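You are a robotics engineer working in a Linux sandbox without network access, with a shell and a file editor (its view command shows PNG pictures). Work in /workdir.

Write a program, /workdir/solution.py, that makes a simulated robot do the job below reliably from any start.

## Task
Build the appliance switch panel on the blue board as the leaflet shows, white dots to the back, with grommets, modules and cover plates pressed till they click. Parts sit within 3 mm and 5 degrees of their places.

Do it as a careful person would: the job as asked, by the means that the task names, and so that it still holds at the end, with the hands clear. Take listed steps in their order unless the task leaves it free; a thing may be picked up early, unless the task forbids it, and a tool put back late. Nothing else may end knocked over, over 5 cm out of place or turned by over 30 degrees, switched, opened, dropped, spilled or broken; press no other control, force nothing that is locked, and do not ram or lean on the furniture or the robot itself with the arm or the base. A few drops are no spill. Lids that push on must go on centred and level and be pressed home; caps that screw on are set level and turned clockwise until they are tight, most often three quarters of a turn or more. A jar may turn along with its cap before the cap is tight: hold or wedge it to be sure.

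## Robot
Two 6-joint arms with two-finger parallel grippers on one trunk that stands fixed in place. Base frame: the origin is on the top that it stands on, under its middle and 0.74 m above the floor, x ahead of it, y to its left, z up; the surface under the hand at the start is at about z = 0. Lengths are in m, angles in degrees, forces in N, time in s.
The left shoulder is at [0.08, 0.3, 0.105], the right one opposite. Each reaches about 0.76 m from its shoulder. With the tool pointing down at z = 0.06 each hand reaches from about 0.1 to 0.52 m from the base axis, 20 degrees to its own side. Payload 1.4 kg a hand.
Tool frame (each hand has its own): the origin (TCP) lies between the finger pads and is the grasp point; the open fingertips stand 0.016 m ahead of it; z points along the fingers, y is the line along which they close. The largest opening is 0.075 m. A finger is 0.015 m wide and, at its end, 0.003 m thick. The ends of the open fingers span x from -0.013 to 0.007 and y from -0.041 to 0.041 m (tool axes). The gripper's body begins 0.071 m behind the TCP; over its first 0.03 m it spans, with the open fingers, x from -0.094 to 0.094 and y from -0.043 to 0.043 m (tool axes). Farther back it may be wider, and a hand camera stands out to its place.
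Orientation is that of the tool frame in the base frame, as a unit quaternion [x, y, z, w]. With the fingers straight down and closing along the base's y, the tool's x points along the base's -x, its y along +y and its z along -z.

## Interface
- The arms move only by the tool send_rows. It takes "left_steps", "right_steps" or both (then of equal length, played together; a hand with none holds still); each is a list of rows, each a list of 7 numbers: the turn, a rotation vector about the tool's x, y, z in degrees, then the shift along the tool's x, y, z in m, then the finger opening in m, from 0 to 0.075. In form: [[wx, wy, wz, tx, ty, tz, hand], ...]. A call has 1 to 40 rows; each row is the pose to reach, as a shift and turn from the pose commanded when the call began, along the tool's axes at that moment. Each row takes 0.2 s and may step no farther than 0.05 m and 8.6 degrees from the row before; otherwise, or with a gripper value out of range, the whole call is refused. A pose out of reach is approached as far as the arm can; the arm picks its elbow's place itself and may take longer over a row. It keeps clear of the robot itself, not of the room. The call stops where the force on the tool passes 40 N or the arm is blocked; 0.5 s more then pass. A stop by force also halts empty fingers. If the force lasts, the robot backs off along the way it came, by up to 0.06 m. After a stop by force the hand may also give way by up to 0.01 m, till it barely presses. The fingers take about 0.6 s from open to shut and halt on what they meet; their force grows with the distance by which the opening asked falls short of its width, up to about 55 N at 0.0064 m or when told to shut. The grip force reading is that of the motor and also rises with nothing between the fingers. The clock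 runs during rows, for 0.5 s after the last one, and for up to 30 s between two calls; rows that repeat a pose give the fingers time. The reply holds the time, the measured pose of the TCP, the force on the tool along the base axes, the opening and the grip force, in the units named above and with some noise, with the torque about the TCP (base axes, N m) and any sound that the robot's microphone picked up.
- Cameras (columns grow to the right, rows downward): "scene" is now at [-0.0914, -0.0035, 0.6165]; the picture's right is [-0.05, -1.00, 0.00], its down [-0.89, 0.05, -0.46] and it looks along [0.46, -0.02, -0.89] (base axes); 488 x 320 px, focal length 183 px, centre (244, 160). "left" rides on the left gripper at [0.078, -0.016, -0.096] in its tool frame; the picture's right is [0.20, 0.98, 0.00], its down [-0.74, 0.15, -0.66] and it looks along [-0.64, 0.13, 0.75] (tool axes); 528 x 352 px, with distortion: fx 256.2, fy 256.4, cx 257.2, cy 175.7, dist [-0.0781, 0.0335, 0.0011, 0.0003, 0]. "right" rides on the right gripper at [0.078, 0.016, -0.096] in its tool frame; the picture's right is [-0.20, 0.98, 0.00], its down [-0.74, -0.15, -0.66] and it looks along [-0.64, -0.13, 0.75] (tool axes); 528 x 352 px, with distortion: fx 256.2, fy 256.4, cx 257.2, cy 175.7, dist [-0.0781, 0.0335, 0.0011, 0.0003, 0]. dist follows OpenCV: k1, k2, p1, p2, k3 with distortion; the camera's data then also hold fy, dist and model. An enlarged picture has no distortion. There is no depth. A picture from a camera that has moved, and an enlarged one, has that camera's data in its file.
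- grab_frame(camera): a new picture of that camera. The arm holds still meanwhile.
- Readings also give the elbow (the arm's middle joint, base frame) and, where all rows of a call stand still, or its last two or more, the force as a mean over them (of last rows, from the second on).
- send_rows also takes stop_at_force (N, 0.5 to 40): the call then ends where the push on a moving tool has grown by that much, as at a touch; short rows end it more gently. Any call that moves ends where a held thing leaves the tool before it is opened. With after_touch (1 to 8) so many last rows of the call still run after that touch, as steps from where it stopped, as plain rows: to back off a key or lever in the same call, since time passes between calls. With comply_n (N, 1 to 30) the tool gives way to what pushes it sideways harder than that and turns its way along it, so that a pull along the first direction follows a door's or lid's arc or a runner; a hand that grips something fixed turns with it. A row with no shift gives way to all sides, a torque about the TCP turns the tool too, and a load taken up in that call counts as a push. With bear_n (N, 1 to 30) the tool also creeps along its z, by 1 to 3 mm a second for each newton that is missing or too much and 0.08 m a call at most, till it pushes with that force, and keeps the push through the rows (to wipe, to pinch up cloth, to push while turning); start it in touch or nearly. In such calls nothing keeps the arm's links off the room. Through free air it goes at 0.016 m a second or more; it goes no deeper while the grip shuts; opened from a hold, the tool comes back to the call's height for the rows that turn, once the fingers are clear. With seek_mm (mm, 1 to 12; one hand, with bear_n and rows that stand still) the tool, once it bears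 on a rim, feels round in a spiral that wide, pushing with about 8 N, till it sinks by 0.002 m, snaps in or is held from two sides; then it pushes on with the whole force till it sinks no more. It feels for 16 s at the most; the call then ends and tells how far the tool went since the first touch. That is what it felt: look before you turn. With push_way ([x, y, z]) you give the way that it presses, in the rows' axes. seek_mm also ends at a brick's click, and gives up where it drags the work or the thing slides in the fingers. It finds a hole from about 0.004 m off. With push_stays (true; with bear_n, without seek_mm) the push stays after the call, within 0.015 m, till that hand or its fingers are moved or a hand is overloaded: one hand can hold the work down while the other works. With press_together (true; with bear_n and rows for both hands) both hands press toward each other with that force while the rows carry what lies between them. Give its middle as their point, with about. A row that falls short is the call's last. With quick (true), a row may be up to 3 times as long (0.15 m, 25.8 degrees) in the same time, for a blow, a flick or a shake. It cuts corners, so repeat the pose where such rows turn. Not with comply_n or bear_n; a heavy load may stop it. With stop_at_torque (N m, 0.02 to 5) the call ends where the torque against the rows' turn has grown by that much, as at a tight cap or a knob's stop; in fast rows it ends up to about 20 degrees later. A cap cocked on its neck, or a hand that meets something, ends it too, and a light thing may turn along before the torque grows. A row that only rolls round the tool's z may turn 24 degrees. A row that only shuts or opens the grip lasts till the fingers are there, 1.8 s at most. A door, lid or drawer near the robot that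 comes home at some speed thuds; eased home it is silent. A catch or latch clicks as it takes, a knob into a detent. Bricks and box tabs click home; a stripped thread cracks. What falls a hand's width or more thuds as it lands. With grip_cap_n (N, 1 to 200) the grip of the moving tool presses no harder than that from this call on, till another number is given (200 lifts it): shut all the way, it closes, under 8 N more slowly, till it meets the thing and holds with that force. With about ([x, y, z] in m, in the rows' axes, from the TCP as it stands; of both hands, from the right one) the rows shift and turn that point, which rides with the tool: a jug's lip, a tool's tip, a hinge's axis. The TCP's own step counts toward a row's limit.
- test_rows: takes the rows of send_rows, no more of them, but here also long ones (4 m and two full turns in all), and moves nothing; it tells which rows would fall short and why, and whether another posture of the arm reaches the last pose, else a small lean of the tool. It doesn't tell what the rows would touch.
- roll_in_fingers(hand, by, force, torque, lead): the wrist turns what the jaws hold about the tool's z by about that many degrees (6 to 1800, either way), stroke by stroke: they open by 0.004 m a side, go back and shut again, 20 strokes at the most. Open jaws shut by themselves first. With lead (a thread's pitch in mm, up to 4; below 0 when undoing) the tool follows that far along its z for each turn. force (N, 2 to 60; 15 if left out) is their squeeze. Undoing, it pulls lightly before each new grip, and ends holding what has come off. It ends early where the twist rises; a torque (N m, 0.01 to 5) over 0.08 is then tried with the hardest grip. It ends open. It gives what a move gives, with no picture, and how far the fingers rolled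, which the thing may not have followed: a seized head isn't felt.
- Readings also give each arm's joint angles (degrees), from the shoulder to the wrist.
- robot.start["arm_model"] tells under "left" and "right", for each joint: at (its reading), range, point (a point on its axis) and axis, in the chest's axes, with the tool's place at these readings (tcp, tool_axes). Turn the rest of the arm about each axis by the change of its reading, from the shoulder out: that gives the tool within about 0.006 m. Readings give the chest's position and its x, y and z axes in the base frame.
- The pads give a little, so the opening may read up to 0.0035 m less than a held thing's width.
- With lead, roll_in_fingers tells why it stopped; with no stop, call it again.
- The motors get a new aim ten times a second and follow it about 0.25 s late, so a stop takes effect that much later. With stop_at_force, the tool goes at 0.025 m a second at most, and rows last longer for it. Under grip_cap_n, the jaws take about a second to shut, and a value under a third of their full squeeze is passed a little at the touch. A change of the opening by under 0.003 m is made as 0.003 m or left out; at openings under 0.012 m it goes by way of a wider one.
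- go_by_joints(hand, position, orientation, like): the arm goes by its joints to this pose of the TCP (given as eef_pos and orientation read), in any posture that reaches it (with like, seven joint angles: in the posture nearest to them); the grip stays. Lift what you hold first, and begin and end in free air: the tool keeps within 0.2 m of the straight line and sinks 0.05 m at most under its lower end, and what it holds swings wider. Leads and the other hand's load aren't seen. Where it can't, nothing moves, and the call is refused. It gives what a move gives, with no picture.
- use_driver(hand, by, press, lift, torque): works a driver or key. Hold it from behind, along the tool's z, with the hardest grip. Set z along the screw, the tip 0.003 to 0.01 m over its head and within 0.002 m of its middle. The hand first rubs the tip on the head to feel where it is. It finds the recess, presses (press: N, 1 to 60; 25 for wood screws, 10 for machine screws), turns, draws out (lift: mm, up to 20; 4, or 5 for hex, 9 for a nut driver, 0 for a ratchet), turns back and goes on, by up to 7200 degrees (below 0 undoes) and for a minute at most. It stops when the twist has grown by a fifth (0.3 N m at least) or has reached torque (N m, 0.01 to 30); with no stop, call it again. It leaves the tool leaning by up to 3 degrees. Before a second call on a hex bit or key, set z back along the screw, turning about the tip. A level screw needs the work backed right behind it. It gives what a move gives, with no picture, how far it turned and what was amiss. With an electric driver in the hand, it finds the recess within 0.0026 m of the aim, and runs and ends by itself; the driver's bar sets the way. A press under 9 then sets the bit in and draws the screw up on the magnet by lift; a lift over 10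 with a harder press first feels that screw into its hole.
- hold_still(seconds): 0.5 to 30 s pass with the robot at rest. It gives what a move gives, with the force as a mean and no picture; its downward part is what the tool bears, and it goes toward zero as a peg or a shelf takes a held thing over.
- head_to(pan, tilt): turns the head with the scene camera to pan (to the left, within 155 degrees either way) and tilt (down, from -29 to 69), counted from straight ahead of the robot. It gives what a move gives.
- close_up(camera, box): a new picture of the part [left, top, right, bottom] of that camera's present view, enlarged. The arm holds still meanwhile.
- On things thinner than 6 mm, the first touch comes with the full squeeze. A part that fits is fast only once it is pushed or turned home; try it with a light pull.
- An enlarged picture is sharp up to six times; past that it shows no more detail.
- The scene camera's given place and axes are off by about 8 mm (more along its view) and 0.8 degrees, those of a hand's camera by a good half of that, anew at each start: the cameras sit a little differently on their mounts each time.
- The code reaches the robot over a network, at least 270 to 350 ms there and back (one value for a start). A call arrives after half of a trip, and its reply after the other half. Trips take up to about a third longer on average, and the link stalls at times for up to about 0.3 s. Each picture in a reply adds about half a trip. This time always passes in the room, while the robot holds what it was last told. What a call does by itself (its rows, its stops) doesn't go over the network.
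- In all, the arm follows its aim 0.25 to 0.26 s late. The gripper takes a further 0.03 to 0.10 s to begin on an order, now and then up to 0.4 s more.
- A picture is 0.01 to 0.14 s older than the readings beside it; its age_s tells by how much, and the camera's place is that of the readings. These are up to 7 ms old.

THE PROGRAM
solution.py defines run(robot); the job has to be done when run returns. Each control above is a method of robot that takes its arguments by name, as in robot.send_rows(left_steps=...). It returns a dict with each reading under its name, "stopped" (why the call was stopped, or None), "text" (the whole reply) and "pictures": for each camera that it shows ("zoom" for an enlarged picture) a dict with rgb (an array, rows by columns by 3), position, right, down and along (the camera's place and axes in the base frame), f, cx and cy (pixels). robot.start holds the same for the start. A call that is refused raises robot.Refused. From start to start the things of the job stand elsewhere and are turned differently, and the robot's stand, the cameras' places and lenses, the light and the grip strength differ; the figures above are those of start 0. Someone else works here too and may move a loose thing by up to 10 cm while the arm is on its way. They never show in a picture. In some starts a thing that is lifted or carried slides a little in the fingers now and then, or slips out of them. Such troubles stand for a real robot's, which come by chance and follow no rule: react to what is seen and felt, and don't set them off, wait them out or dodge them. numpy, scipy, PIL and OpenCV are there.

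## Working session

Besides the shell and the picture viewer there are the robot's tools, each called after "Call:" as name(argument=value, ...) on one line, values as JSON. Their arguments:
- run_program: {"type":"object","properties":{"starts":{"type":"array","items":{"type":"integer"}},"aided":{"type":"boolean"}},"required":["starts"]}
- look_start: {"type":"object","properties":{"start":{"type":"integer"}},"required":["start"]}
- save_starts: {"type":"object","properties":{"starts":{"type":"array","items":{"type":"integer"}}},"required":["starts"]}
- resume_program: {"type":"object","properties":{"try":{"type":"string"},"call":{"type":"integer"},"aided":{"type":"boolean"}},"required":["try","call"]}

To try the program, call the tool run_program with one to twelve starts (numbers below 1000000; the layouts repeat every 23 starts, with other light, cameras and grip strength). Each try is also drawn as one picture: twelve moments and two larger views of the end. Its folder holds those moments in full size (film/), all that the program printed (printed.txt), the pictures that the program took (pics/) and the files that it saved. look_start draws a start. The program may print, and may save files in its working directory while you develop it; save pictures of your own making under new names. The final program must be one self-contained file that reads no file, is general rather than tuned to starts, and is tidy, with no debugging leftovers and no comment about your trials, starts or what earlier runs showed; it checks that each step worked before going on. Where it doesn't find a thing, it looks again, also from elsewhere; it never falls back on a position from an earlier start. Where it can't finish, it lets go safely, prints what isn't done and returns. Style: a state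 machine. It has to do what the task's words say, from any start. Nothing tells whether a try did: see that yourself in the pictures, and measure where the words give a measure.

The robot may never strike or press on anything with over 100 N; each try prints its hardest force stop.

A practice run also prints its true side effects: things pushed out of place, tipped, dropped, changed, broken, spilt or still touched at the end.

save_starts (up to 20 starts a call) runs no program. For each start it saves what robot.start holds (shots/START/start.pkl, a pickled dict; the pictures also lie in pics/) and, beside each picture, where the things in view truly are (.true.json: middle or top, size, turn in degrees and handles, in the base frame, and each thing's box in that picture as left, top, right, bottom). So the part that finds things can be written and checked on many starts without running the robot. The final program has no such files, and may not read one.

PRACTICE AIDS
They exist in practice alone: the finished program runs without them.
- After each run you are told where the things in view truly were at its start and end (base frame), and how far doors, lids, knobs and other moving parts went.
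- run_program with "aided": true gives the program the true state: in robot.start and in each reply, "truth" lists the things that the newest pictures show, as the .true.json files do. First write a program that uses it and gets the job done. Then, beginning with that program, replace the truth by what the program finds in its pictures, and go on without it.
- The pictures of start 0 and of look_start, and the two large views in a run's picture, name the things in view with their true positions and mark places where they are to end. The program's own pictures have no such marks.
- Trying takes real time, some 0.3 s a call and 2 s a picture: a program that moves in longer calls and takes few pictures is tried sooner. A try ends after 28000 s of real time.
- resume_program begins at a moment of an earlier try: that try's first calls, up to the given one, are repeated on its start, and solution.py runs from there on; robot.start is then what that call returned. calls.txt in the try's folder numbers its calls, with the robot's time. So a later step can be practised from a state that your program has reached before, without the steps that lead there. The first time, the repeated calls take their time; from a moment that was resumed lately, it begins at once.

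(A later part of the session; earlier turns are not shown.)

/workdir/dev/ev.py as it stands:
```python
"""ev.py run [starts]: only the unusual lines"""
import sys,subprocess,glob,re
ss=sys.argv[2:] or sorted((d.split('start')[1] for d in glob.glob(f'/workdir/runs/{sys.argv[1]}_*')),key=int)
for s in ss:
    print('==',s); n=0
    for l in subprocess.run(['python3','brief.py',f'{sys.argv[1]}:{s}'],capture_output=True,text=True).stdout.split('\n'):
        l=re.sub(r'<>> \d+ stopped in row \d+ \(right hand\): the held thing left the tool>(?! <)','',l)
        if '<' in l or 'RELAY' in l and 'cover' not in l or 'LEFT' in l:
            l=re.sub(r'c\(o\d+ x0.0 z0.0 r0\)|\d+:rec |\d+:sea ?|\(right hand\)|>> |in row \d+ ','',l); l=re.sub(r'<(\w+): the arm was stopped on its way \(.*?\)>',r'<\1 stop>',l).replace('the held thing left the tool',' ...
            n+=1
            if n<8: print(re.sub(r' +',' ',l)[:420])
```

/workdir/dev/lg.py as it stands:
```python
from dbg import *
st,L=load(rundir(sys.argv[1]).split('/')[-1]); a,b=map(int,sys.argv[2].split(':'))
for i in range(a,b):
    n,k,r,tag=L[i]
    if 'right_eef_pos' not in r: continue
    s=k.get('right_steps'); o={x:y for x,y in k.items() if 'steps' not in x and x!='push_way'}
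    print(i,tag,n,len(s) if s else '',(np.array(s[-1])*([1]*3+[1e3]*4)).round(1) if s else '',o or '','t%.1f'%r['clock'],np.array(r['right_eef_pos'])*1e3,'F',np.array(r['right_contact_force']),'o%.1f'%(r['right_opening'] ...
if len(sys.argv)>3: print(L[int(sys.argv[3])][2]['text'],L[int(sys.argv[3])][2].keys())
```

```bash
cd /workdir; wc -l src/*.py; cat src/80_job.py
```

```text
    25 src/00_head.py
    82 src/10_geometry.py
   194 src/20_shapes.py
    73 src/25_parts.py
   219 src/30_vision.py
   250 src/35_fallen.py
    72 src/40_belief.py
   322 src/50_arm.py
   214 src/60_world.py
   297 src/70_planner.py
   413 src/80_job.py
  2161 total
# ---------------------------------------------------------------- job

# Joint readings, in degrees, from which the hand camera looks down on the table.
LOOKOUTS = np.radians([(-10, -25, 110, 70, 50, 90), (-45, 5, 85, 85, 50, 90), (-55, -20, 110, 85, 50, 90),
                       (10, -20, 110, 85, 50, 90), (30, 20, 65, 80, 50, 90), (35, 5, 85, 80, 50, 90),
                       (-15, 5, 80, 78, 60, 90), (-80, -10, 100, 85, 50, 90),
                       (-15, -5, 95, 80, 130, -90), (55, -20, 110, 85, 130, -90),
                       (40, 25, 60, 60, 70, 45), (-20, -20, 110, 85, 130, -90)])
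PARKED = np.radians((-50, -30, 110, 75, 90, 0))
TRIES = 30              # for each step of the leaflet
PRESSES = (6, 10, 14, 18, 22, 26, 30, 34, 37, 42, 48)       # N
TIPPING = 4             # degrees; a part that turns more than this under the press is not going home
DITHER = ((0, 0), (0, -0.6), (0.6, 0), (0, 0.6), (-0.6, 0))     # of the aim, after a part has jammed
IN_HAND, SEATED = spread(1.5, 2, 1.2, 1), spread(0.4, 0.7, 0.6, 0.4)
ROUGH, FINE, LINED_UP = spread(1.5, 1.5, 1.5, 4), spread(1, 1, 1, 0.8), spread(0.6, 0.6, 0.6, 1.8)
AS_PLANNED, HOME = spread(3, 4, 3, 1.8), spread(3.5, 3.5, 2.2, 1.8)


class State(Enum):
    PREPARE = auto()
    SEARCH = auto()
    CHOOSE = auto()
    HUNT = auto()
    SWAP = auto()
    APPROACH = auto()
    GRASP = auto()
    CARRY = auto()
    SET_DOWN = auto()
    ALIGN = auto()
    INSERT = auto()
    PRESS = auto()
    RELEASE = auto()
    CHECK = auto()
    RECOVER = auto()
    GIVE_UP = auto()
    LET_GO = auto()
    FINISH = auto()
    END = auto()


# All other states go on to RECOVER.
AFTER_SETBACK = {State.GIVE_UP: State.LET_GO, State.LET_GO: State.FINISH, State.FINISH: State.END}


class Job:
    """The state machine. Each state is a method that gives the next state or raises a Setback.

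    The right arm, the fitter, builds the panel; the left one hands on what is out of its reach.
    """

    def __init__(self, robot):
        self.robot, self.belief = robot, Belief()
        self.fitter, self.helper = (Arm(robot, side, self.belief) for side in ('right', 'left'))
        self.world = World(self.belief, self.fitter)
        self.board = self.world.board
        self.fitted = []        # the parts of the steps that are done
        self.part = self.plan = None
        self.tries = self.misses = self.jams = self.blocks = 0

    def run(self, state=State.PREPARE):
        while state is not State.END:
            try:
                state = getattr(self, state.name.lower())()
            except (Setback, self.robot.Refused) as setback:
                print(f'{state.name}: {setback}')
                self.count(state, setback)
                state = AFTER_SETBACK.get(state, State.RECOVER)
        for step in LEAFLET[len(self.fitted):]:
            print(f'Not done: the {step.colour} {step.kind.name} in the {"back" if step.y == BACK else "front"} box.')

    def count(self, state, setback):
        """Counts a setback, so that the next try differs.

        A part that is missed twice may have fallen; after twice more it is looked for afresh.
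        """
        self.blocks += isinstance(setback, NoWay) or state in (State.CARRY, State.SET_DOWN)
        self.jams += isinstance(setback, Jam)
        if state in (State.APPROACH, State.GRASP):
            self.misses += 1
            if self.misses % 2 == 0 and self.load is None:
                self.part.lose()
                self.part.fallen = self.part.seen = self.misses % 4 > 0

    # What the states share.

    @property
    def arm(self):
        return self.world.arm

    @property
    def other_arm(self):
        return self.helper if self.arm is self.fitter else self.fitter

    @property
    def planner(self):
        return Planner(self.arm, self.world, self.blocks)

    @property
    def step(self):
        return LEAFLET[len(self.fitted)]

    @property
    def load(self):
        """The part in hand, if any."""
        return self.part if self.part is not None and self.part.parent is self.arm.hand else None

    @property
    def present_grip(self):
        return self.plan.grip._replace(hold=inv(self.part.offset))

    @property
    def held_as_planned(self):
        return within(off(self.present_grip.hold, self.plan.grip.hold), AS_PLANNED)

    @property
    def clicked(self):
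        return self.arm.sounds[-1:] in (['snap'], ['click'])

    @property
    def host(self):
        """What the part of this step fits into, and that thing's own seat on the board."""
        step = self.step
        for done, part in reversed(list(zip(LEAFLET, self.fitted))):
            if done.y == step.y and done.kind is step.kind.host and (done.kind is YOKE or done.x == step.x):
                return part, seat_of(done)
        return self.board, np.eye(4)

    @property
    def target(self):
        """Where the part in hand is to end."""
        host, seat = self.host
        return host.pose @ inv(seat) @ self.plan.goal if self.plan.on_board else self.plan.goal

    def hand_at(self, height):
        """The hand's pose that holds the part this high over its target."""
        place = raised(self.target, height) @ shift(*DITHER[self.jams % len(DITHER)])
        return self.arm.attainable(place @ inv(self.part.offset))

    def go(self, goal, opening=0.0):
        """Takes the hand up, across and down; the fingers go to this opening once they are up."""
        arm, pace = self.arm, 35 if self.load is None else 20
        up, onward = self.planner.route(goal, opening, self.load)
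        arm.travel(up, pace)
        arm.asked = opening
        arm.travel(onward, pace)
        arm.anchor()

    def withdraw(self, goal):
        """Draws the hand off to this pose. False if it is held back each time."""
        goal = self.arm.attainable(goal)
        return any(self.arm.reach(goal, ROUGH) for _ in range(3))

    def lookouts(self, points):
        """The lookouts, those first that face these points."""
        def aside(lookout):
            back = inv(self.arm.linkage.truly(lookout)[0] @ self.arm.camera.offset)
            rays = [apply(back, point) for point in points]
            return min((-ray[2] / norm(ray) for ray in rays), default=0)
        return sorted(LOOKOUTS + np.radians([4, 3, -2, -2, 0, 6]) * np.sin(2 * self.tries), key=aside)

    def survey(self, lookout):
        self.go(lookout)
        if self.load is None and not self.arm.calibrated:
            self.arm.calibrate()
        self.world.discover()

    def sightings(self, poses):
        """The leads to the fallen part from one new place after another; those that face the first pose come first."""
        points = [apply(pose, self.part.kind.shape.middle) for pose in poses[:1]]
        stops = [stop for point in points for stop in self.planner.vantages(point)] + self.lookouts(points)
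        for stop in stops:
            if np.abs(stop - self.arm.joints).max() > 20 * DEG:
                with suppress(NoWay):
                    self.go(stop)
                    yield Hunt(self.world, self.part).best(poses)

    def watch(self):
        """Looks at the part and at its place, and gives its twist from there."""
        part, world, host = self.part, self.world, self.host[0]
        around = apply(self.target, rectangle(*2 * part.kind.shape.extent + 40, part.kind.entry - part.kind.seat))
        view = self.arm.snap(np.r_[part.corners, around])
        world.confirm(view, self.board)
        if host is not self.board:
            world.track(view, host, SEATED)
        world.confirm(view, part)
        return off(part.pose, self.target)

    # The states.

    def prepare(self):
        for arm, posture in ((self.helper, PARKED), (self.fitter, LOOKOUTS[0])):
            arm.travel([np.r_[arm.joints[0], posture[1:]], posture])
        return State.SEARCH

    def search(self):
        """Looks from one place after another till nothing is missing; with a part in hand, only for the board."""
        wanted = self.world.missing(None if self.load is None else BOARD)
        for lookout in self.lookouts([thing.middle for thing in wanted if thing.seen]):
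            if all(thing.found for thing in wanted):
                break
            with suppress(NoWay):
                self.survey(lookout)
        return State.CHOOSE

    def choose(self):
        """Picks the part for the next step, the arm, the grip and where to take it."""
        if len(self.fitted) == len(LEAFLET):
            return State.FINISH
        self.tries += 1
        if self.tries > TRIES:
            return State.GIVE_UP
        if not self.board.found:
            raise Setback('the board is not to be found')
        step, fitter = self.step, Planner(self.fitter, self.world)
        if self.load is not None:
            grips, take_anew = [self.present_grip], self.jams % 4 == 3
            plan = None if take_anew else self.planner.plan(self.part, grips, seat_of(step), fitter)
            plan = plan or self.planner.righting(self.part, grips, fitter)
            if plan is None:
                raise Setback(f'there is no place for the {self.part}')
            self.plan = plan
            return State.CARRY
        parts = [thing for thing in self.world.things
                 if thing not in self.fitted and thing.kind is step.kind and thing.colour == step.colour]
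        parts = [part for part in parts if part.fallen or part.parent is self.board] or parts
        for arm in (self.arm, self.other_arm):
            planner = Planner(arm, self.world, self.blocks)
            for part in sorted(parts, key=lambda part: norm(part.pose[:3, 3] - arm.linkage.base)):
                grips = rotated(planner.grips(part), self.misses ** 2) if part.found else None
                plan = grips and planner.plan(part, grips, seat_of(step), fitter)
                if plan:
                    self.part, self.plan = part, plan
                    return State.APPROACH if arm is self.arm else State.SWAP
        self.part = min(parts, key=lambda part: part.found)
        return State.HUNT if self.arm is self.fitter else State.SWAP

    def hunt(self):
        """Looks for a part that may have fallen, near by and then all round, till two views agree on how it lies."""
        part = self.part
        part.lose()
        for least in (CLEAR, FAINT):
            for first in self.sightings([part.pose] if part.seen else []):
                if first and first[0].score > least:
                    for second in itertools.islice(self.sightings([lead.pose for lead in first]), 2):
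                        pairs = [pair for pair in itertools.product(first, second) if agree(part.kind.shape, *pair)]
                        if pairs:
                            self.world.reclaim(part, max(pairs, key=lambda pair: pair[0].score + pair[1].score)[1])
                            return State.SEARCH
        part.fallen = False
        self.tries += TRIES // 4
        raise Setback(f'the {part} is not to be found')

    def swap(self):
        """Parks one arm and brings out the other."""
        self.go(PARKED)
        self.world.arm = self.other_arm
        self.survey(self.lookouts([self.part.middle])[0])
        return State.SEARCH

    def approach(self):
        """Brings the open fingers round the part, looking at it on the way."""
        arm, part, grip = self.arm, self.part, self.plan.grip
        planned = part.pose
        self.go(arm.linkage.lifted(backed(planned @ grip.hold, HOVER), 20), grip.opening)
        for distance, limits in ((HOVER, ROUGH), (0, FINE), (0, FINE)):
            self.world.confirm(arm.snap(part.corners), part)
            if not within(off(part.pose, planned), spread(8, 8, 10, 10)):
                return State.CHOOSE
            goal = backed(part.pose @ grip.hold, distance)
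            if not arm.reach(goal, limits) and not within(off(arm.hand.pose, goal), 3.5 * limits):
                raise Setback(f'the fingers meet something at the {part}')
        return State.GRASP

    def grasp(self):
        """Shuts the fingers, lifts the part a little and sees how it is held."""
        arm, part, grip = self.arm, self.part, self.plan.grip
        arm.grip(0)
        least, most = (-5, 2.5) if self.plan.on_board else (-12, 7)
        if not least < arm.opening - grip.width < most:
            arm.grip(grip.opening)
            raise Setback(f'the fingers have missed the {part}')
        offset = inv(arm.hand.pose) @ part.pose
        part.attach(arm.hand, shift(y=inv(grip.hold)[1, 3] - offset[1, 3]) @ offset, IN_HAND)
        if not arm.reach(arm.attainable(arm.linkage.lifted(arm.hand.pose, 10)), ROUGH):
            raise Setback(f'the {part} does not come up')
        self.world.confirm(arm.snap(part.corners), part)
        return State.CARRY if self.held_as_planned else State.CHOOSE

    def carry(self):
        kind = self.part.kind
        self.go(self.hand_at(kind.hover - kind.seat if self.plan.on_board else 15))
        return State.ALIGN if self.plan.on_board else State.SET_DOWN

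    def set_down(self):
        """Lowers the part on to the table and lets go of it."""
        arm, part = self.arm, self.part
        part.found = self.world.look(part)
        for height in np.arange(-1, max(off(part.pose, self.target)[5] - 5, 7), 7)[::-1]:
            if not arm.reach(self.hand_at(height), LINED_UP, pace=3):
                break
        arm.push()
        if part.found and off(part.pose, self.target)[5] > 12 and self.blocks < 4 and self.tries <= TRIES:
            raise Setback(f'the {part} does not get down to the table')
        arm.ungrip(self.plan.grip.opening)
        if part.fallen or tilt(part.pose) > 10:
            part.lose()
        else:
            part.put_down(spread(0.2, 3, 2, 0.3))
        self.withdraw(backed(arm.hand.pose, HOVER))
        return State.SEARCH if arm is self.fitter else State.SWAP

    def align(self):
        """Lines the part up, by sight, just over where it starts to fit."""
        kind = self.part.kind
        entry = kind.entry - kind.seat
        self.belief.loosen(self.board.slot, spread(0.05, 0.3, 0.7, 0.1))
        self.belief.loosen(self.part.slot, IN_HAND / 4)
        self.arm.sounds.clear()
        self.watch()
        for height, limits in ((entry + 12, ROUGH), (entry + 4, LINED_UP)):
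            for _ in range(3):
                if not self.held_as_planned:
                    return State.CHOOSE
                if not self.arm.reach(self.hand_at(height), limits, pace=4):
                    raise Jam(f'the {self.part} does not get over its place')
                self.watch()
                if within(off(self.arm.hand.pose, self.hand_at(height)), 1.4 * limits):
                    break
        return State.INSERT

    def insert(self):
        """Lowers the part into its place till it rests there."""
        kind = self.part.kind
        entry = kind.entry - kind.seat
        for height in np.linspace(entry - 3, 0.5, int(entry / 8) + 2):
            if not self.arm.reach(self.hand_at(height), spread(1.2, 1.2, 0.7, 2), pace=2):
                break
        self.arm.push(3, self.part.pose[:3, 3])
        if not within(self.watch(), spread(5, 5, 2.5, 4.5)):
            raise Jam(f'the {self.part} has jammed')
        return State.PRESS

    def press(self):
        """Presses the part home: lightly, or harder and harder if it has to click."""
        start, clicks = self.part.pose, self.part.kind.clicks
        point = start[:3, 3]
        for force in PRESSES if clicks else PRESSES[:1]:
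            if self.clicked or apart(self.part.pose, start)[1] > TIPPING or not self.arm.push(force, point):
                break
        self.arm.rest_on(point)
        if clicks and not self.clicked:
            raise Jam(f'the {self.part} does not click')
        return State.RELEASE

    def release(self):
        """Lets go of the part in its place and draws the fingers off it."""
        arm, part = self.arm, self.part
        arm.ungrip(max(arm.opening + 1, self.plan.grip.width) + 4)
        part.attach(self.board, inv(self.board.pose) @ self.target, SEATED)
        self.belief.loosen(arm.hand.slot, JOLTED)
        self.withdraw(raised(arm.hand.pose, max(BOX_RIM - part.kind.seat, 0) + 14))
        return State.CHECK

    def check(self):
        """A part is home if its click has held, or else if it is seen there.

        If not, the board may have been dragged along: it is looked for afresh, and the part is taken again.
        """
        part = self.part
        if not (self.clicked if part.kind.clicks else within(self.watch(), HOME)):
            self.board.found = False
            raise Setback(f'the {part} is not home')
        self.fitted.append(part)
        self.tries = self.misses = self.jams = self.blocks = 0
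        return State.CHOOSE

    def recover(self):
        """Lets up and finds out whether the part is still in hand."""
        self.tries += 1
        if self.load is not None and self.arm.opening < 0.6 * self.plan.grip.width - 2:
            print(f'RECOVER: the {self.part} has slipped out')
            self.part.lose()
        if self.tries > TRIES:
            return State.GIVE_UP
        self.arm.push()
        return State.SWAP if self.arm is self.helper and self.load is None else State.SEARCH

    def give_up(self):
        """Takes what is in hand to a free place, if it can."""
        plan = self.load and self.planner.righting(self.part, [self.present_grip], self.planner)
        if plan:
            self.plan = plan
            self.carry()
        return State.LET_GO

    def let_go(self):
        """Puts what is in hand straight down."""
        if self.load is not None:
            self.plan = Plan(self.present_grip, raised(self.part.pose, -self.part.corners[:, 2].min()), False)
            self.set_down()
        return State.FINISH

    def finish(self):
        self.go(PARKED)
        return State.END


def seat_of(step):
    return shift(step.x, step.y, step.kind.seat)


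def run(robot):
    Job(robot).run()
```

```bash
cd /workdir/dev; export OMP_NUM_THREADS=1; python3 ev.py 050 230 | sed -n 4p; python3 lg.py 050:230 828:960 | cut -c1-220
```

```text
806 white fuse at [ 322. -492. 0.] lean 10 c(o35 x-0.3 z-0.6 r0) 824:ali... 831:ins (0.1 -0.1 2.1) <849 stopped : the force on the tool passed its limit at 41 N (the readings are from after the stop)> <PRESS: the white fuse does not click> 858:ali..... 874:ins (-0.3 -0.2 1.7) <890 stopped : the force on the tool passed its limit at 42 N (the readings are from after the stop)> <PRESS: the white fuse does not click> 90
828 align send_rows 3 [ 0.1  0.1 -0.2  1.3  0.3 -0.2  0. ]  t934.2 [ 281.3 -143.7  108.6] F [-0.4  0.4  0.2] o35.2 g 55.2 
829 align send_rows 3 [ 0.2 -0.1  0.2  0.9 -0.5 -0.9  0. ]  t935.6 [ 281.8 -144.8  108.9] F [-0.2  1.   0.3] o35.2 g 54.7 
831 insert send_rows 4 [ 0.1 -0.1  0.3 -0.8 -0.5  6.   0. ]  t938.3 [ 281.3 -145.7  103.7] F [ 0.6  1.4 -0.2] o35.2 g 54.7 
832 insert send_rows 3 [-0.  -0.2  0.3 -1.1 -0.8  0.8  0. ]  t939.7 [ 282.1 -144.8  102.8] F [ 0.   0.4 -0.5] o35.2 g 55.3 
833 insert send_rows 3 [-0.2 -0.  -0.  -0.9 -0.   5.6  0. ]  t941.2 [ 283.4 -145.2   98.9] F [0.  0.3 0.3] o35.2 g 55.1 
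834 insert send_rows 3 [-0.1  0.4  0.1 -0.4  1.1  1.7  0. ]  t942.6 [ 282.  -144.7   97.4] F [ 0.   0.2 -0.1] o35.2 g 54.8 
835 insert send_rows 3 [ 0.1  0.2 -0.5 -1.4  0.3  5.7  0. ]  t944.1 [ 281.8 -144.4   91. ] F [0.4 0.9 1.8] o35.2 g 54.9 
836 insert send_rows 3 [ 0.3 -0.  -0.2 -1.3  0.2  5.   0. ]  t945.5 [ 281.8 -143.9   87.4] F [0.6 1.  1.1] o35.2 g 54.6 
837 insert send_rows 3 [-0.6 -0.5  0.  -2.5  0.5  1.1  0. ]  t946.9 [ 281.7 -143.8   87.2] F [-0.6 -0.5  1.2] o35.2 g 54.7 
839 press send_rows 4 [-0.6 -0.4 -0.  -2.7  0.7  4.4  0. ]  t949.6 [ 281.8 -142.8   86.5] F [0.9 0.9 5.4] o35.2 g 55.1 
840 press send_rows 4 [-0.5 -0.6 -0.  -4.4  0.8  6.1  0. ]  t951.3 [ 281.6 -142.5   85.8] F [ 0.2 -0.9  7.4] o35.2 g 54.6 
841 press send_rows 4 [-0.8 -0.6 -0.  -3.5  1.1  6.3  0. ]  t953.0 [ 281.8 -142.2   85.3] F [0.3 0.2 9.9] o35.2 g 54.6 
842 press send_rows 4 [-0.6 -0.5 -0.  -3.4  0.7  6.1  0. ]  t954.6 [ 282.  -142.4   84.9] F [ 1.2  0.6 15.8] o35.2 g 55.0 
843 press send_rows 4 [-0.8 -0.5  0.1 -2.8  0.4  6.1  0. ]  t956.2 [ 281.7 -142.2   84.5] F [ 0.9  1.4 17.7] o35.2 g 55.6 
844 press send_rows 4 [-0.7 -0.5 -0.2 -2.9  1.5  6.1  0. ]  t957.9 [ 281.8 -142.3   84. ] F [ 0.9  1.5 21.7] o35.2 g 55.6 
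845 press send_rows 4 [-0.7 -0.5 -0.2 -2.4  0.8  6.1  0. ]  t959.5 [ 280.8 -142.4   83.2] F [ 1.6  0.8 24.7] o35.2 g 54.7 
846 press send_rows 4 [-0.9 -0.4 -0.2 -2.3  2.2  6.5  0. ]  t961.1 [ 280.4 -142.9   81.8] F [ 1.4  0.6 28.9] o35.2 g 54.5 
847 press send_rows 4 [-0.6 -0.2 -0.  -1.3  0.9  5.7  0. ]  t962.8 [ 280.3 -143.2   80.3] F [ 1.5  1.2 30.8] o35.2 g 54.8 
848 press send_rows 5 [-0.9 -0.5 -0.  -3.1  0.5  8.6  0. ]  t964.6 [ 280.4 -143.2   79.1] F [ 2.4  1.1 35.8] o35.2 g 55.1 
849 press send_rows 5 [-1.  -0.8 -0.  -3.1  1.   9.6  0. ]  t966.1 [ 281.  -146.    86.6] F [0.8 1.  3.8] o35.2 g 54.7 stopped in row 4 (right hand): the force on the tool passed its limit at 41 N (the readings are from 
850 press send_rows 4 [-0.7 -0.5 -0.  -3.5  0.9  5.5  0. ]  t967.8 [ 281.2 -144.4   85.8] F [-0.8 -0.6  7.2] o35.2 g 55.0 
851 press send_rows 3 [-0.  -0.5  0.1 -1.7 -0.2  0.5  0. ]  t969.2 [ 281.2 -144.2   85.7] F [0.  0.3 7.7] o35.2 g 55.1 
852 press send_rows 3 [-0.1 -0.1  0.1 -0.2 -0.   0.1  0. ]  t970.7 [ 281.2 -144.2   85.7] F [0.4 0.5 8. ] o35.2 g 55.4 
853 recover send_rows 4 [ 0.7  0.5  0.   3.4 -0.8 -5.6  0. ]  t972.3 [ 281.4 -145.    86. ] F [-0.3 -1.4  4.2] o35.2 g 54.9 
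855 carry send_rows 4 [  1.6  -1.    0.3  12.3  -0.8 -63.3   0. ]  t974.7 [ 282.  -141.6  138.6] F [ 0.7 -0.7 -2.5] o35.2 g 54.8 
856 carry send_rows 3 [-1.9  0.7  0.8 -3.4  0.1 17.9  0. ]  t976.1 [ 280.7 -140.9  126. ] F [-0.1 -0.1 -0.4] o35.2 g 54.6 
857 carry go_by_joints   {'hand': 'right', 'position': [0.2821628454074092, -0.14503896238692043, 0.13192826673402805], 'orientation': [-0.6961661730565228, 0.7132258429942553, -0.05816307017340924, -0.05725917956950392]
859 align send_rows 6 [ 0.   1.2  0.1 -4.6  2.3 10.9  0. ]  t980.3 [ 280.2 -143.1  121.8] F [-1.9  0.1 -1.2] o35.2 g 55.4 
860 align send_rows 3 [-0.2  0.3 -0.4 -1.6  1.6  3.2  0. ]  t981.8 [ 278.6 -141.9  117.7] F [0.8 0.6 0.4] o35.2 g 55.2 
862 align send_rows 3 [-0.2  0.  -0.1 -1.4 -0.4  7.3  0. ]  t984.3 [ 278.9 -141.9  110.9] F [-0.6 -0.1  0.6] o35.2 g 54.6 
864 align send_rows 3 [-0.1 -0.2  0.3  0.9 -0.   0.2  0. ]  t986.9 [ 278.6 -142.5  109.1] F [-0.5 -1.  -1.2] o35.2 g 54.8 
865 align send_rows 3 [ 0.1 -0.2  0.1  1.2 -0.7 -1.5  0. ]  t988.4 [ 278.6 -142.5  109.2] F [ 0.4 -0.3 -0.5] o35.2 g 55.1 
866 align send_rows 3 [ 0.1 -0.2  0.1  1.2 -0.7 -1.4  0. ]  t989.8 [ 279.9 -143.2  110.2] F [-1.4  0.6 -0.3] o35.2 g 55.3 
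867 align send_rows 3 [ 0.  -0.1  0.1  0.7  0.4 -0.5  0. ]  t991.3 [ 279.8 -143.2  110.2] F [-0.4 -0.4 -0.3] o35.2 g 54.7 
868 align send_rows 3 [ 0.1  0.   0.1  0.8  0.3 -0.5  0. ]  t992.7 [ 279.7 -144.   112.2] F [1.6 0.8 0.6] o35.2 g 55.0 
870 align send_rows 3 [-0.2  0.2 -0.1 -1.2  0.2  1.6  0. ]  t995.2 [ 279.5 -143.5  111.8] F [-1.3  0.2 -0.2] o35.2 g 54.5 
871 align send_rows 3 [-0.2  0.2 -0.1 -1.   0.2  1.2  0. ]  t996.7 [ 279.3 -143.2  111.1] F [ 0.7  0.7 -0.4] o35.2 g 55.5 
872 align send_rows 3 [-0.1  0.  -0.  -1.1  0.4  0.5  0. ]  t998.2 [ 278.9 -142.8  110.9] F [ 0.  -1.  -0.3] o35.2 g 55.2 
874 insert send_rows 4 [-0.1  0.  -0.2 -2.1 -0.   7.4  0. ]  t1000.9 [ 278.6 -142.1  104. ] F [-0.9  0.1  0.3] o35.2 g 55.3 
875 insert send_rows 4 [-0.   0.1 -0.2 -1.2 -0.2  6.3  0. ]  t1002.5 [ 279.4 -141.8   98.1] F [ 0.2 -0.7  0.5] o35.2 g 54.3 
876 insert send_rows 4 [ 0.2  0.   0.2 -0.5  0.4  6.1  0. ]  t1004.2 [ 278.9 -142.7   91. ] F [-0.2 -0.6  0.3] o35.2 g 55.4 
877 insert send_rows 3 [ 0.2  0.   0.3 -1.  -0.2  4.5  0. ]  t1005.6 [ 278.8 -142.3   87.6] F [-0.7 -1.1  1.1] o35.2 g 54.4 
878 insert send_rows 3 [-0.5 -0.7 -0.  -3.   0.2  1.8  0. ]  t1007.1 [ 278.7 -141.9   87.4] F [-0.3  0.3  1.8] o35.2 g 55.6 
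880 press send_rows 4 [-0.5 -0.6 -0.1 -3.3  0.6  4.3  0. ]  t1009.9 [ 278.9 -140.8   87. ] F [0.1 0.5 4.8] o35.2 g 55.0 
881 press send_rows 4 [-0.6 -0.7 -0.  -5.   0.4  5.8  0. ]  t1011.5 [ 278.8 -140.4   86.5] F [ 0.4 -0.1  8.3] o35.2 g 54.8 
882 press send_rows 4 [-0.6 -0.7  0.1 -4.   0.7  6.   0. ]  t1013.1 [ 279.1 -140.2   86. ] F [-1.2 -0.3 11.7] o35.2 g 55.1 
883 press send_rows 4 [-0.7 -0.5  0.1 -3.9  0.1  6.1  0. ]  t1014.8 [ 278.8 -139.7   85.7] F [-0.1 -0.9 15.4] o35.2 g 55.0 
884 press send_rows 4 [-0.7 -0.6 -0.1 -4.1  0.8  5.9  0. ]  t1016.5 [ 278.9 -139.7   85.2] F [-0.7 -0.1 17.4] o35.2 g 55.0 
885 press send_rows 4 [-0.6 -0.5  0.1 -3.5  0.2  6.2  0. ]  t1018.1 [ 278.8 -139.5   84.8] F [-0.8 -0.3 21.7] o35.2 g 55.0 
886 press send_rows 4 [-0.6 -0.6 -0.  -3.5  0.7  6.1  0. ]  t1019.7 [ 278.9 -139.6   84.6] F [ 0.2  0.3 25.2] o35.2 g 55.0 
887 press send_rows 4 [-0.6 -0.6  0.2 -3.   0.3  5.9  0. ]  t1021.6 [ 278.4 -139.9   83.2] F [-1.  -0.4 27.7] o35.2 g 54.5 
888 press send_rows 4 [-0.6 -0.3 -0.1 -2.5  0.3  5.8  0. ]  t1023.5 [ 277.3 -140.6   81. ] F [ 0.5  0.3 31.4] o35.2 g 54.7 
889 press send_rows 5 [-1.  -0.6 -0.1 -3.1  1.3  9.5  0. ]  t1025.3 [ 277.  -140.1   79.8] F [ 0.1  0.  33.8] o35.2 g 55.1 
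890 press send_rows 5 [-0.9 -0.9 -0.1 -5.3  0.9  9.9  0. ]  t1026.8 [ 278.8 -143.6   88.1] F [0.6 0.7 2.9] o35.2 g 55.0 stopped in row 4 (right hand): the force on the tool passed its limit at 42 N (the readings are from
891 press send_rows 4 [-0.6 -0.6 -0.  -4.1  0.5  5.5  0. ]  t1028.5 [ 279.2 -143.    86.5] F [ 0.5 -0.2  6.4] o35.2 g 54.5 
892 press send_rows 3 [-0.2 -0.3 -0.  -0.9 -0.4  1.4  0. ]  t1030.0 [ 279.2 -143.    86.5] F [-0.8 -0.1  7.5] o35.2 g 55.1 
893 press send_rows 3 [ 0. -0.  0. -0.  0.  0.  0.]  t1031.4 [ 279.2 -143.    86.4] F [0.  1.1 6.6] o35.2 g 54.7 
894 recover send_rows 4 [ 0.6  0.6  0.   4.  -0.4 -5.4  0. ]  t1033.0 [ 279.6 -143.7   86.8] F [0.4 0.7 5.7] o35.2 g 55.1 
899 carry send_rows 3 [  0.6  -0.6   0.3  11.1  -0.8 -47.2   0. ]  t1037.1 [ 279.9 -141.6  124.2] F [ 0.2  1.  -0.7] o35.2 g 55.1 
900 carry send_rows 12 [  6.2   0.9 -27.8 104.7 -27.6  99.4   0. ]  t1040.3 [ 302.1 -263.9   46.5] F [-0.1  0.7  0.3] o35.2 g 55.6 
901 carry go_by_joints   {'hand': 'right', 'position': [0.3039324088007676, -0.26692689473015363, 0.05693953367898478], 'orientation': [0.8448807879282934, -0.5245093620124025, 0.09337192810073133, 0.048456850844441714],
903 set_down send_rows 3 [ 0.3  0.4 -0.1 -0.5 -1.   6.5  0. ]  t1043.4 [ 305.1 -265.7   51.4] F [ 1.1 -0.5  1.3] o35.2 g 55.0 
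904 set_down send_rows 3 [-0.3 -0.  -0.2 -1.   1.5  3.3  0. ]  t1044.8 [ 303.7 -266.6   47.8] F [ 0.4  0.1 -0.2] o35.2 g 55.4 
905 set_down send_rows 3 [-0.2 -0.1 -0.2 -1.9 -0.1  6.6  0. ]  t1046.3 [ 303.7 -266.9   42.5] F [-1.4  1.3  2. ] o35.2 g 55.2 
906 set_down send_rows 3 [ 0.3 -0.2  0.2  0.3  0.1 -2.3  0. ]  t1047.7 [ 303.7 -267.    42.5] F [ 0.6  0.2 -0.1] o35.2 g 55.1 
907 set_down send_rows 5 [-0.  -0.   0.  -0.  -0.   0.  47.6]  t1049.8 [ 303.7 -267.    42.5] F [ 0.2  0.  -0.7] o47.4 g 0.1 
908 set_down send_rows 4 [  0.   -0.   -0.    0.3  -0.5 -21.9  47.6]  t1051.4 [ 300.9 -264.7   62.7] F [ 0.3 -0.7 -0.4] o47.4 g 0.0 
909 set_down send_rows 3 [ 0.4 -0.   0.1 -1.2 -1.8 -1.6 47.6]  t1052.8 [ 301.7 -262.8   63.6] F [-2.2 -0.5 -1. ] o47.4 g 0.0 
911 approach send_rows 1 [ -0.4   0.1  -0.1   3.9   1.4 -13.8  47.6]  t1054.5 [ 300.7 -262.9   77.4] F [-0.1 -0.3 -1.1] o47.4 g 0.1 
912 approach send_rows 2 [  0.1 -11.3   0.3   9.2  -0.5  -1.8  47.6]  t1055.7 [ 306.3 -270.5   82.8] F [-0.3  0.2 -0.4] o47.4 g 0.1 
913 approach go_by_joints   {'hand': 'right', 'position': [0.30602111077120775, -0.26992215171678896, 0.08331129585651437], 'orientation': [0.8498361899613686, -0.5269244163759278, 0.01068325754341751, -0.003870099106412
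915 approach send_rows 4 [-0.  -0.3  0.2 -0.7  0.8 19.4 47.6]  t1059.0 [ 305.5 -270.    65.3] F [ 0.6 -0.8  0. ] o47.4 g 0.0 
917 approach send_rows 4 [-0.3  0.1  0.3  0.4  0.4 23.8 47.6]  t1061.3 [ 306.  -269.2   40.7] F [2.9 0.  0.9] o47.4 g 0.0 
919 approach send_rows 3 [ 0.1  0.2 -0.2  0.  -0.1 -1.1 47.6]  t1063.3 [ 305.3 -269.5   40.7] F [ 0.8  0.3 -1.3] o47.4 g 0.0 
920 approach send_rows 3 [ 0.4  0.1 -0.3 -0.  -0.9 -1.1 47.6]  t1064.9 [ 306.3 -269.8   41. ] F [ 0.4  0.  -0.9] o47.4 g 0.1 
921 grasp send_rows 5 [ 0. -0. -0.  0.  0. -0.  0.]  t1066.9 [ 306.4 -270.5   41.6] F [-0.1  0.6 -0.6] o35.2 g 54.5 
922 grasp send_rows 3 [  0.    0.   -0.    0.2  -0.2 -10.    0. ]  t1068.4 [ 305.3 -270.1   50.1] F [0.2 0.4 0. ] o35.2 g 55.1 
925 carry send_rows 3 [ -0.5  -0.   -0.2   0.4  -0.2 -45.9   0. ]  t1071.2 [ 305.  -270.7   95.4] F [-1.2 -0.6 -0.7] o35.2 g 55.1 
926 carry send_rows 10 [  -0.4   -1.    28.5 -121.   -33.1  -35.7    0. ]  t1074.0 [ 281.2 -146.7  132.7] F [0.9 0.2 0.9] o34.9 g 54.3 
927 carry go_by_joints   {'hand': 'right', 'position': [0.28016548773696004, -0.1467146555850367, 0.13219846416695027], 'orientation': [-0.6962349353317313, 0.7177955740990286, -0.0008059607125964897, 0.00507730782954009
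929 align send_rows 4 [-0.4  1.2  0.5 -3.9  2.2 14.1  0. ]  t1078.0 [ 278.5 -143.4  119.5] F [-0.5 -0.4 -0.3] o34.9 g 54.1 
932 carry send_rows 2 [  0.1  -0.3  -0.1   0.9  -0.3 -33.4   0. ]  t1080.9 [ 278.4 -143.7  151.1] F [-1.5 -0.3 -1.4] o34.9 g 54.6 
933 carry send_rows 3 [-0.   1.3 -0.1  0.7 -1.  17.1  0. ]  t1082.4 [ 279.2 -144.5  135.4] F [-0.4  0.8  0.4] o34.9 g 54.6 
934 carry go_by_joints   {'hand': 'right', 'position': [0.27950444465804153, -0.14401314290759115, 0.13445151468099448], 'orientation': [-0.6941564186097353, 0.7196594105943155, -0.011486827553516148, -0.0102592416242157
936 align send_rows 4 [-0.2  0.5 -0.1 -0.7  0.4 15.4  0. ]  t1086.1 [ 279.2 -143.5  120.3] F [ 0.6 -0.5  1.4] o34.9 g 54.7 
938 align send_rows 3 [ 0.   0.1  0.  -0.5  0.1  8.5  0. ]  t1088.7 [ 278.4 -144.1  112.1] F [ 0.9 -0.2  0. ] o34.9 g 54.5 
939 align send_rows 3 [ 0.2  0.   0.  -0.8 -0.7  0.3  0. ]  t1090.1 [ 279.3 -143.8  111.1] F [ 0.  -1.1 -0.2] o34.9 g 54.8 
941 insert send_rows 4 [-0.1 -0.3  0.  -0.4  0.   6.3  0. ]  t1092.9 [ 280.3 -142.5  105.5] F [ 0.4  1.2 -0.3] o34.9 g 54.5 
942 insert send_rows 3 [-0.3 -0.   0.   1.1  1.   0.7  0. ]  t1094.4 [ 279.  -143.3  103.1] F [-0.2 -0.4 -1. ] o34.9 g 54.5 
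943 insert send_rows 3 [-0.  -0.3  0.   0.1 -0.2  3.9  0. ]  t1095.8 [ 279.2 -143.2   99.4] F [ 1.5  0.7 -0.2] o34.9 g 54.8 
944 insert send_rows 3 [ 0.3  0.1  0.3  1.2 -0.7  0.2  0. ]  t1097.2 [ 279.2 -143.5   98.8] F [-0.3 -0.6 -0.7] o34.9 g 54.5 
945 insert send_rows 3 [ 0.   0.   0.3  0.3 -0.3  5.2  0. ]  t1098.7 [ 280.1 -145.    94.9] F [0.1 0.4 0.4] o34.9 g 54.9 
946 insert send_rows 4 [-0.   0.1 -0.2 -0.8  0.4  6.8  0. ]  t1100.3 [ 279.1 -144.1   89. ] F [1.2 1.1 1.3] o34.9 g 54.7 
947 insert send_rows 3 [-0.8 -0.5 -0.  -1.6  1.5  2.2  0. ]  t1101.8 [ 279.  -143.9   88.9] F [0.7 0.4 2.7] o34.9 g 54.5 
949 press send_rows 4 [-0.7 -0.   0.1 -0.7  1.2  4.2  0. ]  t1104.4 [ 278.8 -143.3   88.7] F [0.8 0.7 4.8] o34.9 g 54.7 
950 press send_rows 4 [-0.8  0.1 -0.1 -1.3  1.7  5.7  0. ]  t1106.1 [ 278.8 -143.6   88.2] F [-0.4  0.2  7.9] o34.9 g 54.6 
951 press send_rows 4 [-0.7  0.  -0.  -0.2  1.5  6.   0. ]  t1107.7 [ 278.2 -143.1   87.6] F [-1.3  0.4 10.1] o34.9 g 55.2 
952 press send_rows 4 [-1.   0.  -0.2 -1.1  2.1  6.1  0. ]  t1109.4 [ 278.3 -143.4   87.2] F [ 0.   1.4 15.7] o34.9 g 54.7 
953 press send_rows 4 [-0.8  0.1  0.2 -0.1  1.3  5.8  0. ]  t1111.0 [ 278.2 -142.9   87. ] F [ 0.8  1.4 20.2] o34.9 g 54.8 
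954 press send_rows 4 [-0.9  0.1 -0.2 -1.2  1.4  5.7  0. ]  t1112.7 [ 278.  -142.7   86.6] F [-0.7  0.9 23.5] o34.9 g 53.9 
955 press send_rows 4 [-0.9  0.  -0.1 -0.7  1.5  5.8  0. ]  t1114.3 [ 277.  -143.3   84.4] F [ 0.1  1.1 24.8] o35.2 g 54.9 
956 press send_rows 11 [  5.2   0.    0.1   4.4  -6.5 -33.7   0. ]  t1117.3 [ 278.8 -143.5   87.1] F [-1.4  1.1  4.5] o35.2 g 54.6 
957 release send_rows 5 [-0.   0.  -0.  -0.  -0.   0.  40.2]  t1119.8 [ 278.8 -143.7   87.6] F [-0.2  1.   0.6] o40.0 g 0.1 
958 release send_rows 5 [  0.    0.   -0.    0.4  -0.3 -26.2  40.2]  t1121.6 [ 276.5 -143.   102.5] F [-0.6  0.  -0.3] o40.0 g 0.0 
959 release send_rows 3 [  1.5  -0.6   0.1   0.9  -2.2 -11.5  40.2]  t1123.0 [ 278.4 -142.8  114.3] F [0.7 1.2 0.2] o40.0 g 0.1 
```

```bash
cd /workdir; cat src/50_arm.py
```

```text
# ---------------------------------------------------------------- arm

JOINTS = [0, 1, 3, 4, 5, 6]
PLAY = 0.12 * DEG           # how far the first joint trails its reading
WOBBLE = spread(0.12, 0.12, 0.5, 0.5)
STIFFNESS = 1e3 * np.array([80, 88, 84, 15, 14, 12])        # of the joints, in N mm a radian
TOUCH = 6.0                 # the upright force, in N, that tells of a touch
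PINCH = 4.0                 # the grip force, in N, that tells of something between the fingers
WIDE_OPEN = 75.0
CLOSE_IN = 215.0            # within this distance of its foot or the head's post, the arm may meet the robot
LEAST_BEND = 30 * DEG       # of the elbow; straighter than this, the arm follows its aim badly
PICTURE = (528, 352)


class Setback(Exception):
    """A step didn't work out; the job has to look and choose anew."""


class NoWay(Setback):
    """The arm has stayed where it was, as it has no free way to its goal."""


class Jam(Setback):
    """The part in hand has met something short of its place."""


def camera_reading(picture):
    axes = Rotation.from_matrix(np.c_[picture['right'], picture['down'], picture['along']])
    return frame(axes.as_matrix(), 1e3 * np.asarray(picture['position']))


class Linkage:
    """An arm's kinematics as read, and as they truly are with the errors learnt so far."""

    def __init__(self, start, side, belief):
        model, chest = start['arm_model'][side], np.array(start['chest position'])
        self.zero = np.radians(model['at'])[JOINTS]
        self.limits = np.radians(model['range'])[JOINTS]
        self.limits[2, 0] = LEAST_BEND
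        self.axes = np.array(model['axis'])[JOINTS]
        self.axes /= norm(self.axes, axis=1, keepdims=True)
        self.points = 1e3 * (np.array(model['point'])[JOINTS] + chest)
        self.base = self.points[0] * (1, 1, 0)
        tool_axes = Rotation.from_matrix(np.transpose(model['tool_axes'])).as_matrix()
        self.home = frame(tool_axes, 1e3 * (model['tcp'] + chest))
        self.errors = np.zeros((4, 6))      # joint offsets, sag for each mm of lever, base twist, tool twist
        deviations = np.r_[[1.5 * DEG] * 6, [0.003 * DEG] * 6, spread(0.7, 0.3, 4, 4), spread(0.7, 0.7, 2, 2)]
        self.belief, self.slot = belief, belief.add(deviations, self.correct)
        self.joints = self.zero
        self.play = np.zeros(6)

    def correct(self, change):
        self.errors += change.reshape(4, 6)

    def as_read(self, joints):
        """The tool's pose, and its twist for a turn of each joint."""
        pose, axes, points = np.eye(4), [], []
        for axis, point, angle in zip(self.axes, self.points, joints - self.zero):
            axes.append(pose[:3, :3] @ axis)
            points.append(apply(pose, point))
            turned = rotation(axis * angle)
            pose = pose @ frame(turned, point - turned @ point)
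        pose = pose @ self.home
        return pose, np.c_[axes @ pose[:3, :3], np.cross(axes, pose[:3, 3] - points) @ pose[:3, :3]].T

    def levers(self, joints):
        """The lever of the hand's weight about each joint."""
        pose, slopes = self.as_read(joints)
        return -pose[2, :3] @ (slopes[3:] + np.cross(slopes[:3].T, (0, 0, -100)).T)

    def truly(self, joints):
        offsets, sag, base, tool = self.errors
        pose, slopes = self.as_read(joints + offsets + sag * self.levers(joints))
        return shift(*self.base) @ from_twist(base) @ shift(*-self.base) @ pose @ from_twist(tool), slopes

    @property
    def pose(self):
        return self.truly(self.joints - self.play)[0]

    def slopes(self):
        pose, by_joint = self.truly(self.joints)
        slopes = np.zeros((6, len(self.belief.cov)))
        by_base = adjoint(inv(pose) @ shift(*self.base))
        slopes[:, self.slot] = np.c_[by_joint, by_joint * self.levers(self.joints), by_base, np.eye(6)]
        return slopes

    def read(self, pose, near):
        """The joint readings that go with this reading of the tool; failing those, the ones given as near."""
        joints = self.invert(self.as_read, pose, near)
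        return near if joints is None else joints

    @staticmethod
    def invert(model, goal, joints):
        for _ in range(16):
            pose, slopes = model(joints)
            error = to_twist(inv(pose) @ goal)
            if np.abs(error * (100, 100, 100, 1, 1, 1)).max() < 0.01:
                return joints
            step = np.linalg.lstsq(slopes, error, rcond=None)[0]
            joints = joints + step * min(1, 0.5 / np.abs(step).max())
        return None

    def solve(self, goal, margin=3):
        """The joint readings that put the tool at this pose, or None if it is out of reach."""
        x, y, _ = self.outward(goal)
        bearing = np.arctan2(y, x) / DEG
        roll = (bearing - heading(goal)) % 360 - 180
        mirror = np.sign(self.axes[0, 2])
        joints = self.invert(self.truly, goal, np.radians([mirror * bearing, 15, 90, 60, 90, mirror * roll]))
        leeway = np.ptp(self.limits, axis=1) / 2 - margin * DEG
        return joints if joints is not None and within(joints - self.limits.mean(1), leeway) else None

    def outward(self, pose):
        """The level vector from the arm's foot to this pose."""
        return (pose[:3, 3] - self.base) * (1, 1, 0)

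    def lifted(self, pose, rise):
        """The pose raised; close in, it also draws away from the arm's foot, the more so if the fingers point there."""
        distance = norm(self.outward(pose))
        way = self.outward(pose) / distance
        away = max(np.interp(rise, (0, 32, 160), (0, 8, 136)), -rise * pose[:3, 2] @ way)
        return shift(*way * np.clip(CLOSE_IN - distance, 0, away)) @ raised(pose, rise)

    def solve_leaning(self, goal, pivot=TIPS):
        """As solve, with the fingers leaning outward, about a point of the tool, as far as the reach demands."""
        axis = np.cross(self.outward(goal), (0, 0, 1))
        pivot = apply(goal, pivot)
        for lean in (0, 1, 2, 3, 4, 6, 8, 10, 13, 16, 20, 25, 30, 36, 43):
            joints = self.solve(shift(*pivot) @ frame(rotation(axis / norm(axis) * lean * DEG)) @ shift(*-pivot) @ goal)
            if joints is not None:
                return joints
        return None


class Arm:
    """One arm with its gripper and camera."""

    def __init__(self, robot, side, belief):
        self.robot, self.side, self.belief = robot, side, belief
        self.linkage = Linkage(robot.start, side, belief)
        self.hand = Body(belief, self.linkage, np.eye(4), WOBBLE)
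        self.reply = robot.start
        self.aim = self.reading
        self.linkage.joints = self.linkage.read(self.aim, self.linkage.zero)
        picture = robot.start['pictures'][side]
        self.camera = Body(belief, self.hand, inv(self.aim) @ camera_reading(picture), spread(0.6, 0.6, 5, 5))
        self.lens = View(picture)
        self.asked = WIDE_OPEN
        self.calibrated = False
        self.adrift = False     # a row has fallen short, so the robot's aim may not be the one kept here
        self.sounds = []

    @property
    def reading(self):
        axes = Rotation.from_quat(self.reply[self.side + '_orientation']).as_matrix()
        return frame(axes, 1e3 * np.array(self.reply[self.side + '_eef_pos']))

    @property
    def opening(self):
        return 1e3 * self.reply[self.side + '_opening']

    @property
    def touching(self):
        return abs(self.reply[self.side + '_contact_force'][2]) > TOUCH

    @property
    def joints(self):
        return self.linkage.joints

    def note(self, reply):
        """Takes in the reply to a move."""
        self.reply, linkage = reply, self.linkage
        self.sounds += re.findall(r'snap|click|pop', str(reply.get('heard')))
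        joints = linkage.read(self.reading, np.radians(reply[self.side + '_joint angles'])[JOINTS])
        moved = joints - linkage.joints
        linkage.joints = joints
        linkage.play[0] = np.clip(linkage.play[0] + moved[0], -PLAY, PLAY)
        keep = np.exp(-np.abs(moved).max() / (6 * DEG))
        self.hand.offset = from_twist(keep * to_twist(self.hand.offset))
        self.belief.fade(self.hand.slot, WOBBLE, keep)

    def rows(self, poses):
        rows, turned = [], np.zeros(3)
        for pose in poses:
            twist = to_twist(inv(self.aim) @ pose)
            way = twist[:3] / DEG
            turned = min(way, way - 360 * way / (norm(way) + 1e-9), key=lambda choice: norm(choice - turned))
            rows.append(np.r_[turned, twist[3:] / 1e3, min(self.asked, WIDE_OPEN) / 1e3].tolist())
        return {self.side + '_steps': rows}

    def allows(self, path):
        """Whether the arm, with its fingers as they are now, keeps clear of itself at all these joint readings."""
        poses = [self.linkage.as_read(joints)[0] for joints in path]
        way_there = [self.linkage.as_read(joints)[0] for joints in np.linspace(self.joints, path[0], 8)[1:-1]]
        text = self.robot.test_rows(**self.rows(way_there + poses))['text']
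        last_short = re.search(r'fall short: row [\d, ]*?(\d+) \(', text)
        return last_short is None or int(last_short[1]) <= len(way_there)

    def send(self, poses):
        """Runs through these poses, as read. True if nothing stopped it or stood in the arm's way."""
        for first in range(0, len(poses), 40):
            batch = poses[first:first + 40]
            self.note(self.robot.send_rows(**self.rows(batch)))
            if self.reply['stopped'] or 'out of reach' in self.reply['text']:
                self.aim, self.adrift = self.reading, not self.reply['stopped']
                return False
            self.aim = batch[-1]
            if 'leant on' in self.reply['text']:
                return False
        return True

    @property
    def lead(self):
        """How far the joints' command is ahead of them."""
        return self.linkage.read(self.aim, self.joints) - self.joints

    def command(self, path, pace):
        """Commands these joint angles one after the other, by at most pace mm a row."""
        limits = self.linkage.limits + (0.5 * DEG, -0.5 * DEG)
        poses = []
        for start, end in itertools.pairwise([self.joints + self.lead, *np.clip(path, *limits.T)]):
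            for count in itertools.count(1):
                leg = [self.linkage.as_read(joints)[0] for joints in np.linspace(start, end, count + 1)]
                if all((np.array(apart(*pair)) < (pace, 8)).all() for pair in itertools.pairwise(leg)):
                    break
            poses += leg[1:]
        return self.send(poses)

    def travel(self, path, pace=35.0):
        """Goes through these joint readings, in free air."""
        if self.adrift:
            self.aim, self.adrift = self.reading, False
        if path and not self.command(np.array(path) + self.linkage.play, pace):
            raise Setback(self.reply['stopped'] or 'the arm was held up on its way')

    def anchor(self):
        """Sets the robot's aim to the one kept here, as rows that fall only a little short part them unannounced."""
        if norm(self.linkage.outward(self.aim)) > CLOSE_IN:
            with suppress(self.robot.Refused):
                self.note(self.robot.go_by_joints(
                    hand=self.side, position=(self.aim[:3, 3] / 1e3).tolist(),
                    orientation=Rotation.from_matrix(self.aim[:3, :3]).as_quat().tolist(),
                    like=self.reply[self.side + '_joint angles']))

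    def push(self, force=0.0, point=np.zeros(3)):
        """Stays where it is and pushes straight down on a point; with no force, it lets up."""
        pose, slopes = self.linkage.truly(self.joints)
        down = -force * pose[2, :3]
        torques = slopes.T @ np.r_[np.cross(apply(inv(pose), point), down), down]
        return self.command([self.joints + torques / STIFFNESS] * 3, pace=4)

    def rest_on(self, point):
        """Bears lightly on a point; after a hard push, the arm springs back and has to let up again."""
        for _ in range(3):
            self.push(4, point)
            if not self.touching:
                break

    def move(self, goal, pace=6.0):
        """Takes the hand straight to a pose nearby; the command keeps its lead over the arm."""
        start, ahead = self.hand.pose, inv(self.hand.offset)
        twist = to_twist(inv(start) @ goal)
        count = max(int(max(norm(twist[3:]) / pace, norm(twist[:3]) / (4 * DEG))) + 1, 3)
        path = [self.joints]
        for share in np.arange(1, count + 1) / count:
            path.append(self.linkage.invert(self.linkage.truly, start @ from_twist(share * twist) @ ahead, path[-1]))
            if path[-1] is None:
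                raise Setback('the hand cannot reach its place')
        return self.command(np.array(path[1:]) + self.lead + self.linkage.play, pace)

    def reach(self, goal, limits, pace=6.0):
        """Moves till the joints' friction leaves the hand within these limits. False if it meets something."""
        for _ in range(7):
            if within(off(self.hand.pose, goal), limits):
                break
            if not self.move(goal, pace) or self.touching and not within(off(self.hand.pose, goal), limits):
                return False
        return True

    def attainable(self, goal):
        """This pose of the hand, leaning as far as the reach demands."""
        joints = self.linkage.solve_leaning(goal @ inv(self.hand.offset))
        if joints is None:
            raise Setback('the hand cannot reach its place')
        return self.linkage.truly(joints)[0] @ self.hand.offset

    def grip(self, opening):
        self.asked = opening
        if not self.send([self.aim] * 5):
            self.send([self.aim] * 5)

    def ungrip(self, opening):
        """Opens the fingers this far, and farther if they sink beside something wider and pinch that."""
        for _ in range(3):
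            self.grip(opening)
            if self.reply[self.side + '_grip_force'] < PINCH:
                break
            opening = self.opening + 4

    def snap(self, points=None):
        """A picture, enlarged to show these points if any are given."""
        size = np.array(PICTURE)
        middle, zoom = size / 2, 1
        if points is not None:
            pixels = np.clip(self.lens.project(apply(inv(self.camera.pose), points)), 0, size)
            zoom = np.clip((size / (np.ptp(pixels, axis=0) + 24)).min(), 1, 4)
            middle = np.clip((pixels.min(0) + pixels.max(0)) / 2, size / zoom / 2, size - size / zoom / 2)
        box = np.rint(np.r_[middle - size / zoom / 2, middle + size / zoom / 2]).astype(int).tolist()
        return View(self.robot.close_up(camera=self.side, box=box)['pictures']['zoom'])

    def calibrate(self):
        """Finds where the camera sits on the hand, from the open fingers in its picture."""
        self.grip(WIDE_OPEN)
        fingers = hand_shape(round(self.opening, 1))
        view = self.snap(apply(self.hand.pose, fingers.edges.reshape(-1, 3)))
        for _ in range(2):
            pose, _, cov = self.hand.seen_from(self.camera)
            match = view.match(fingers, pose, cov, [])
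            self.calibrated = match.support > 0.6
            if self.calibrated:
                self.hand.observe(self.camera, match)
        self.grip(0)
```

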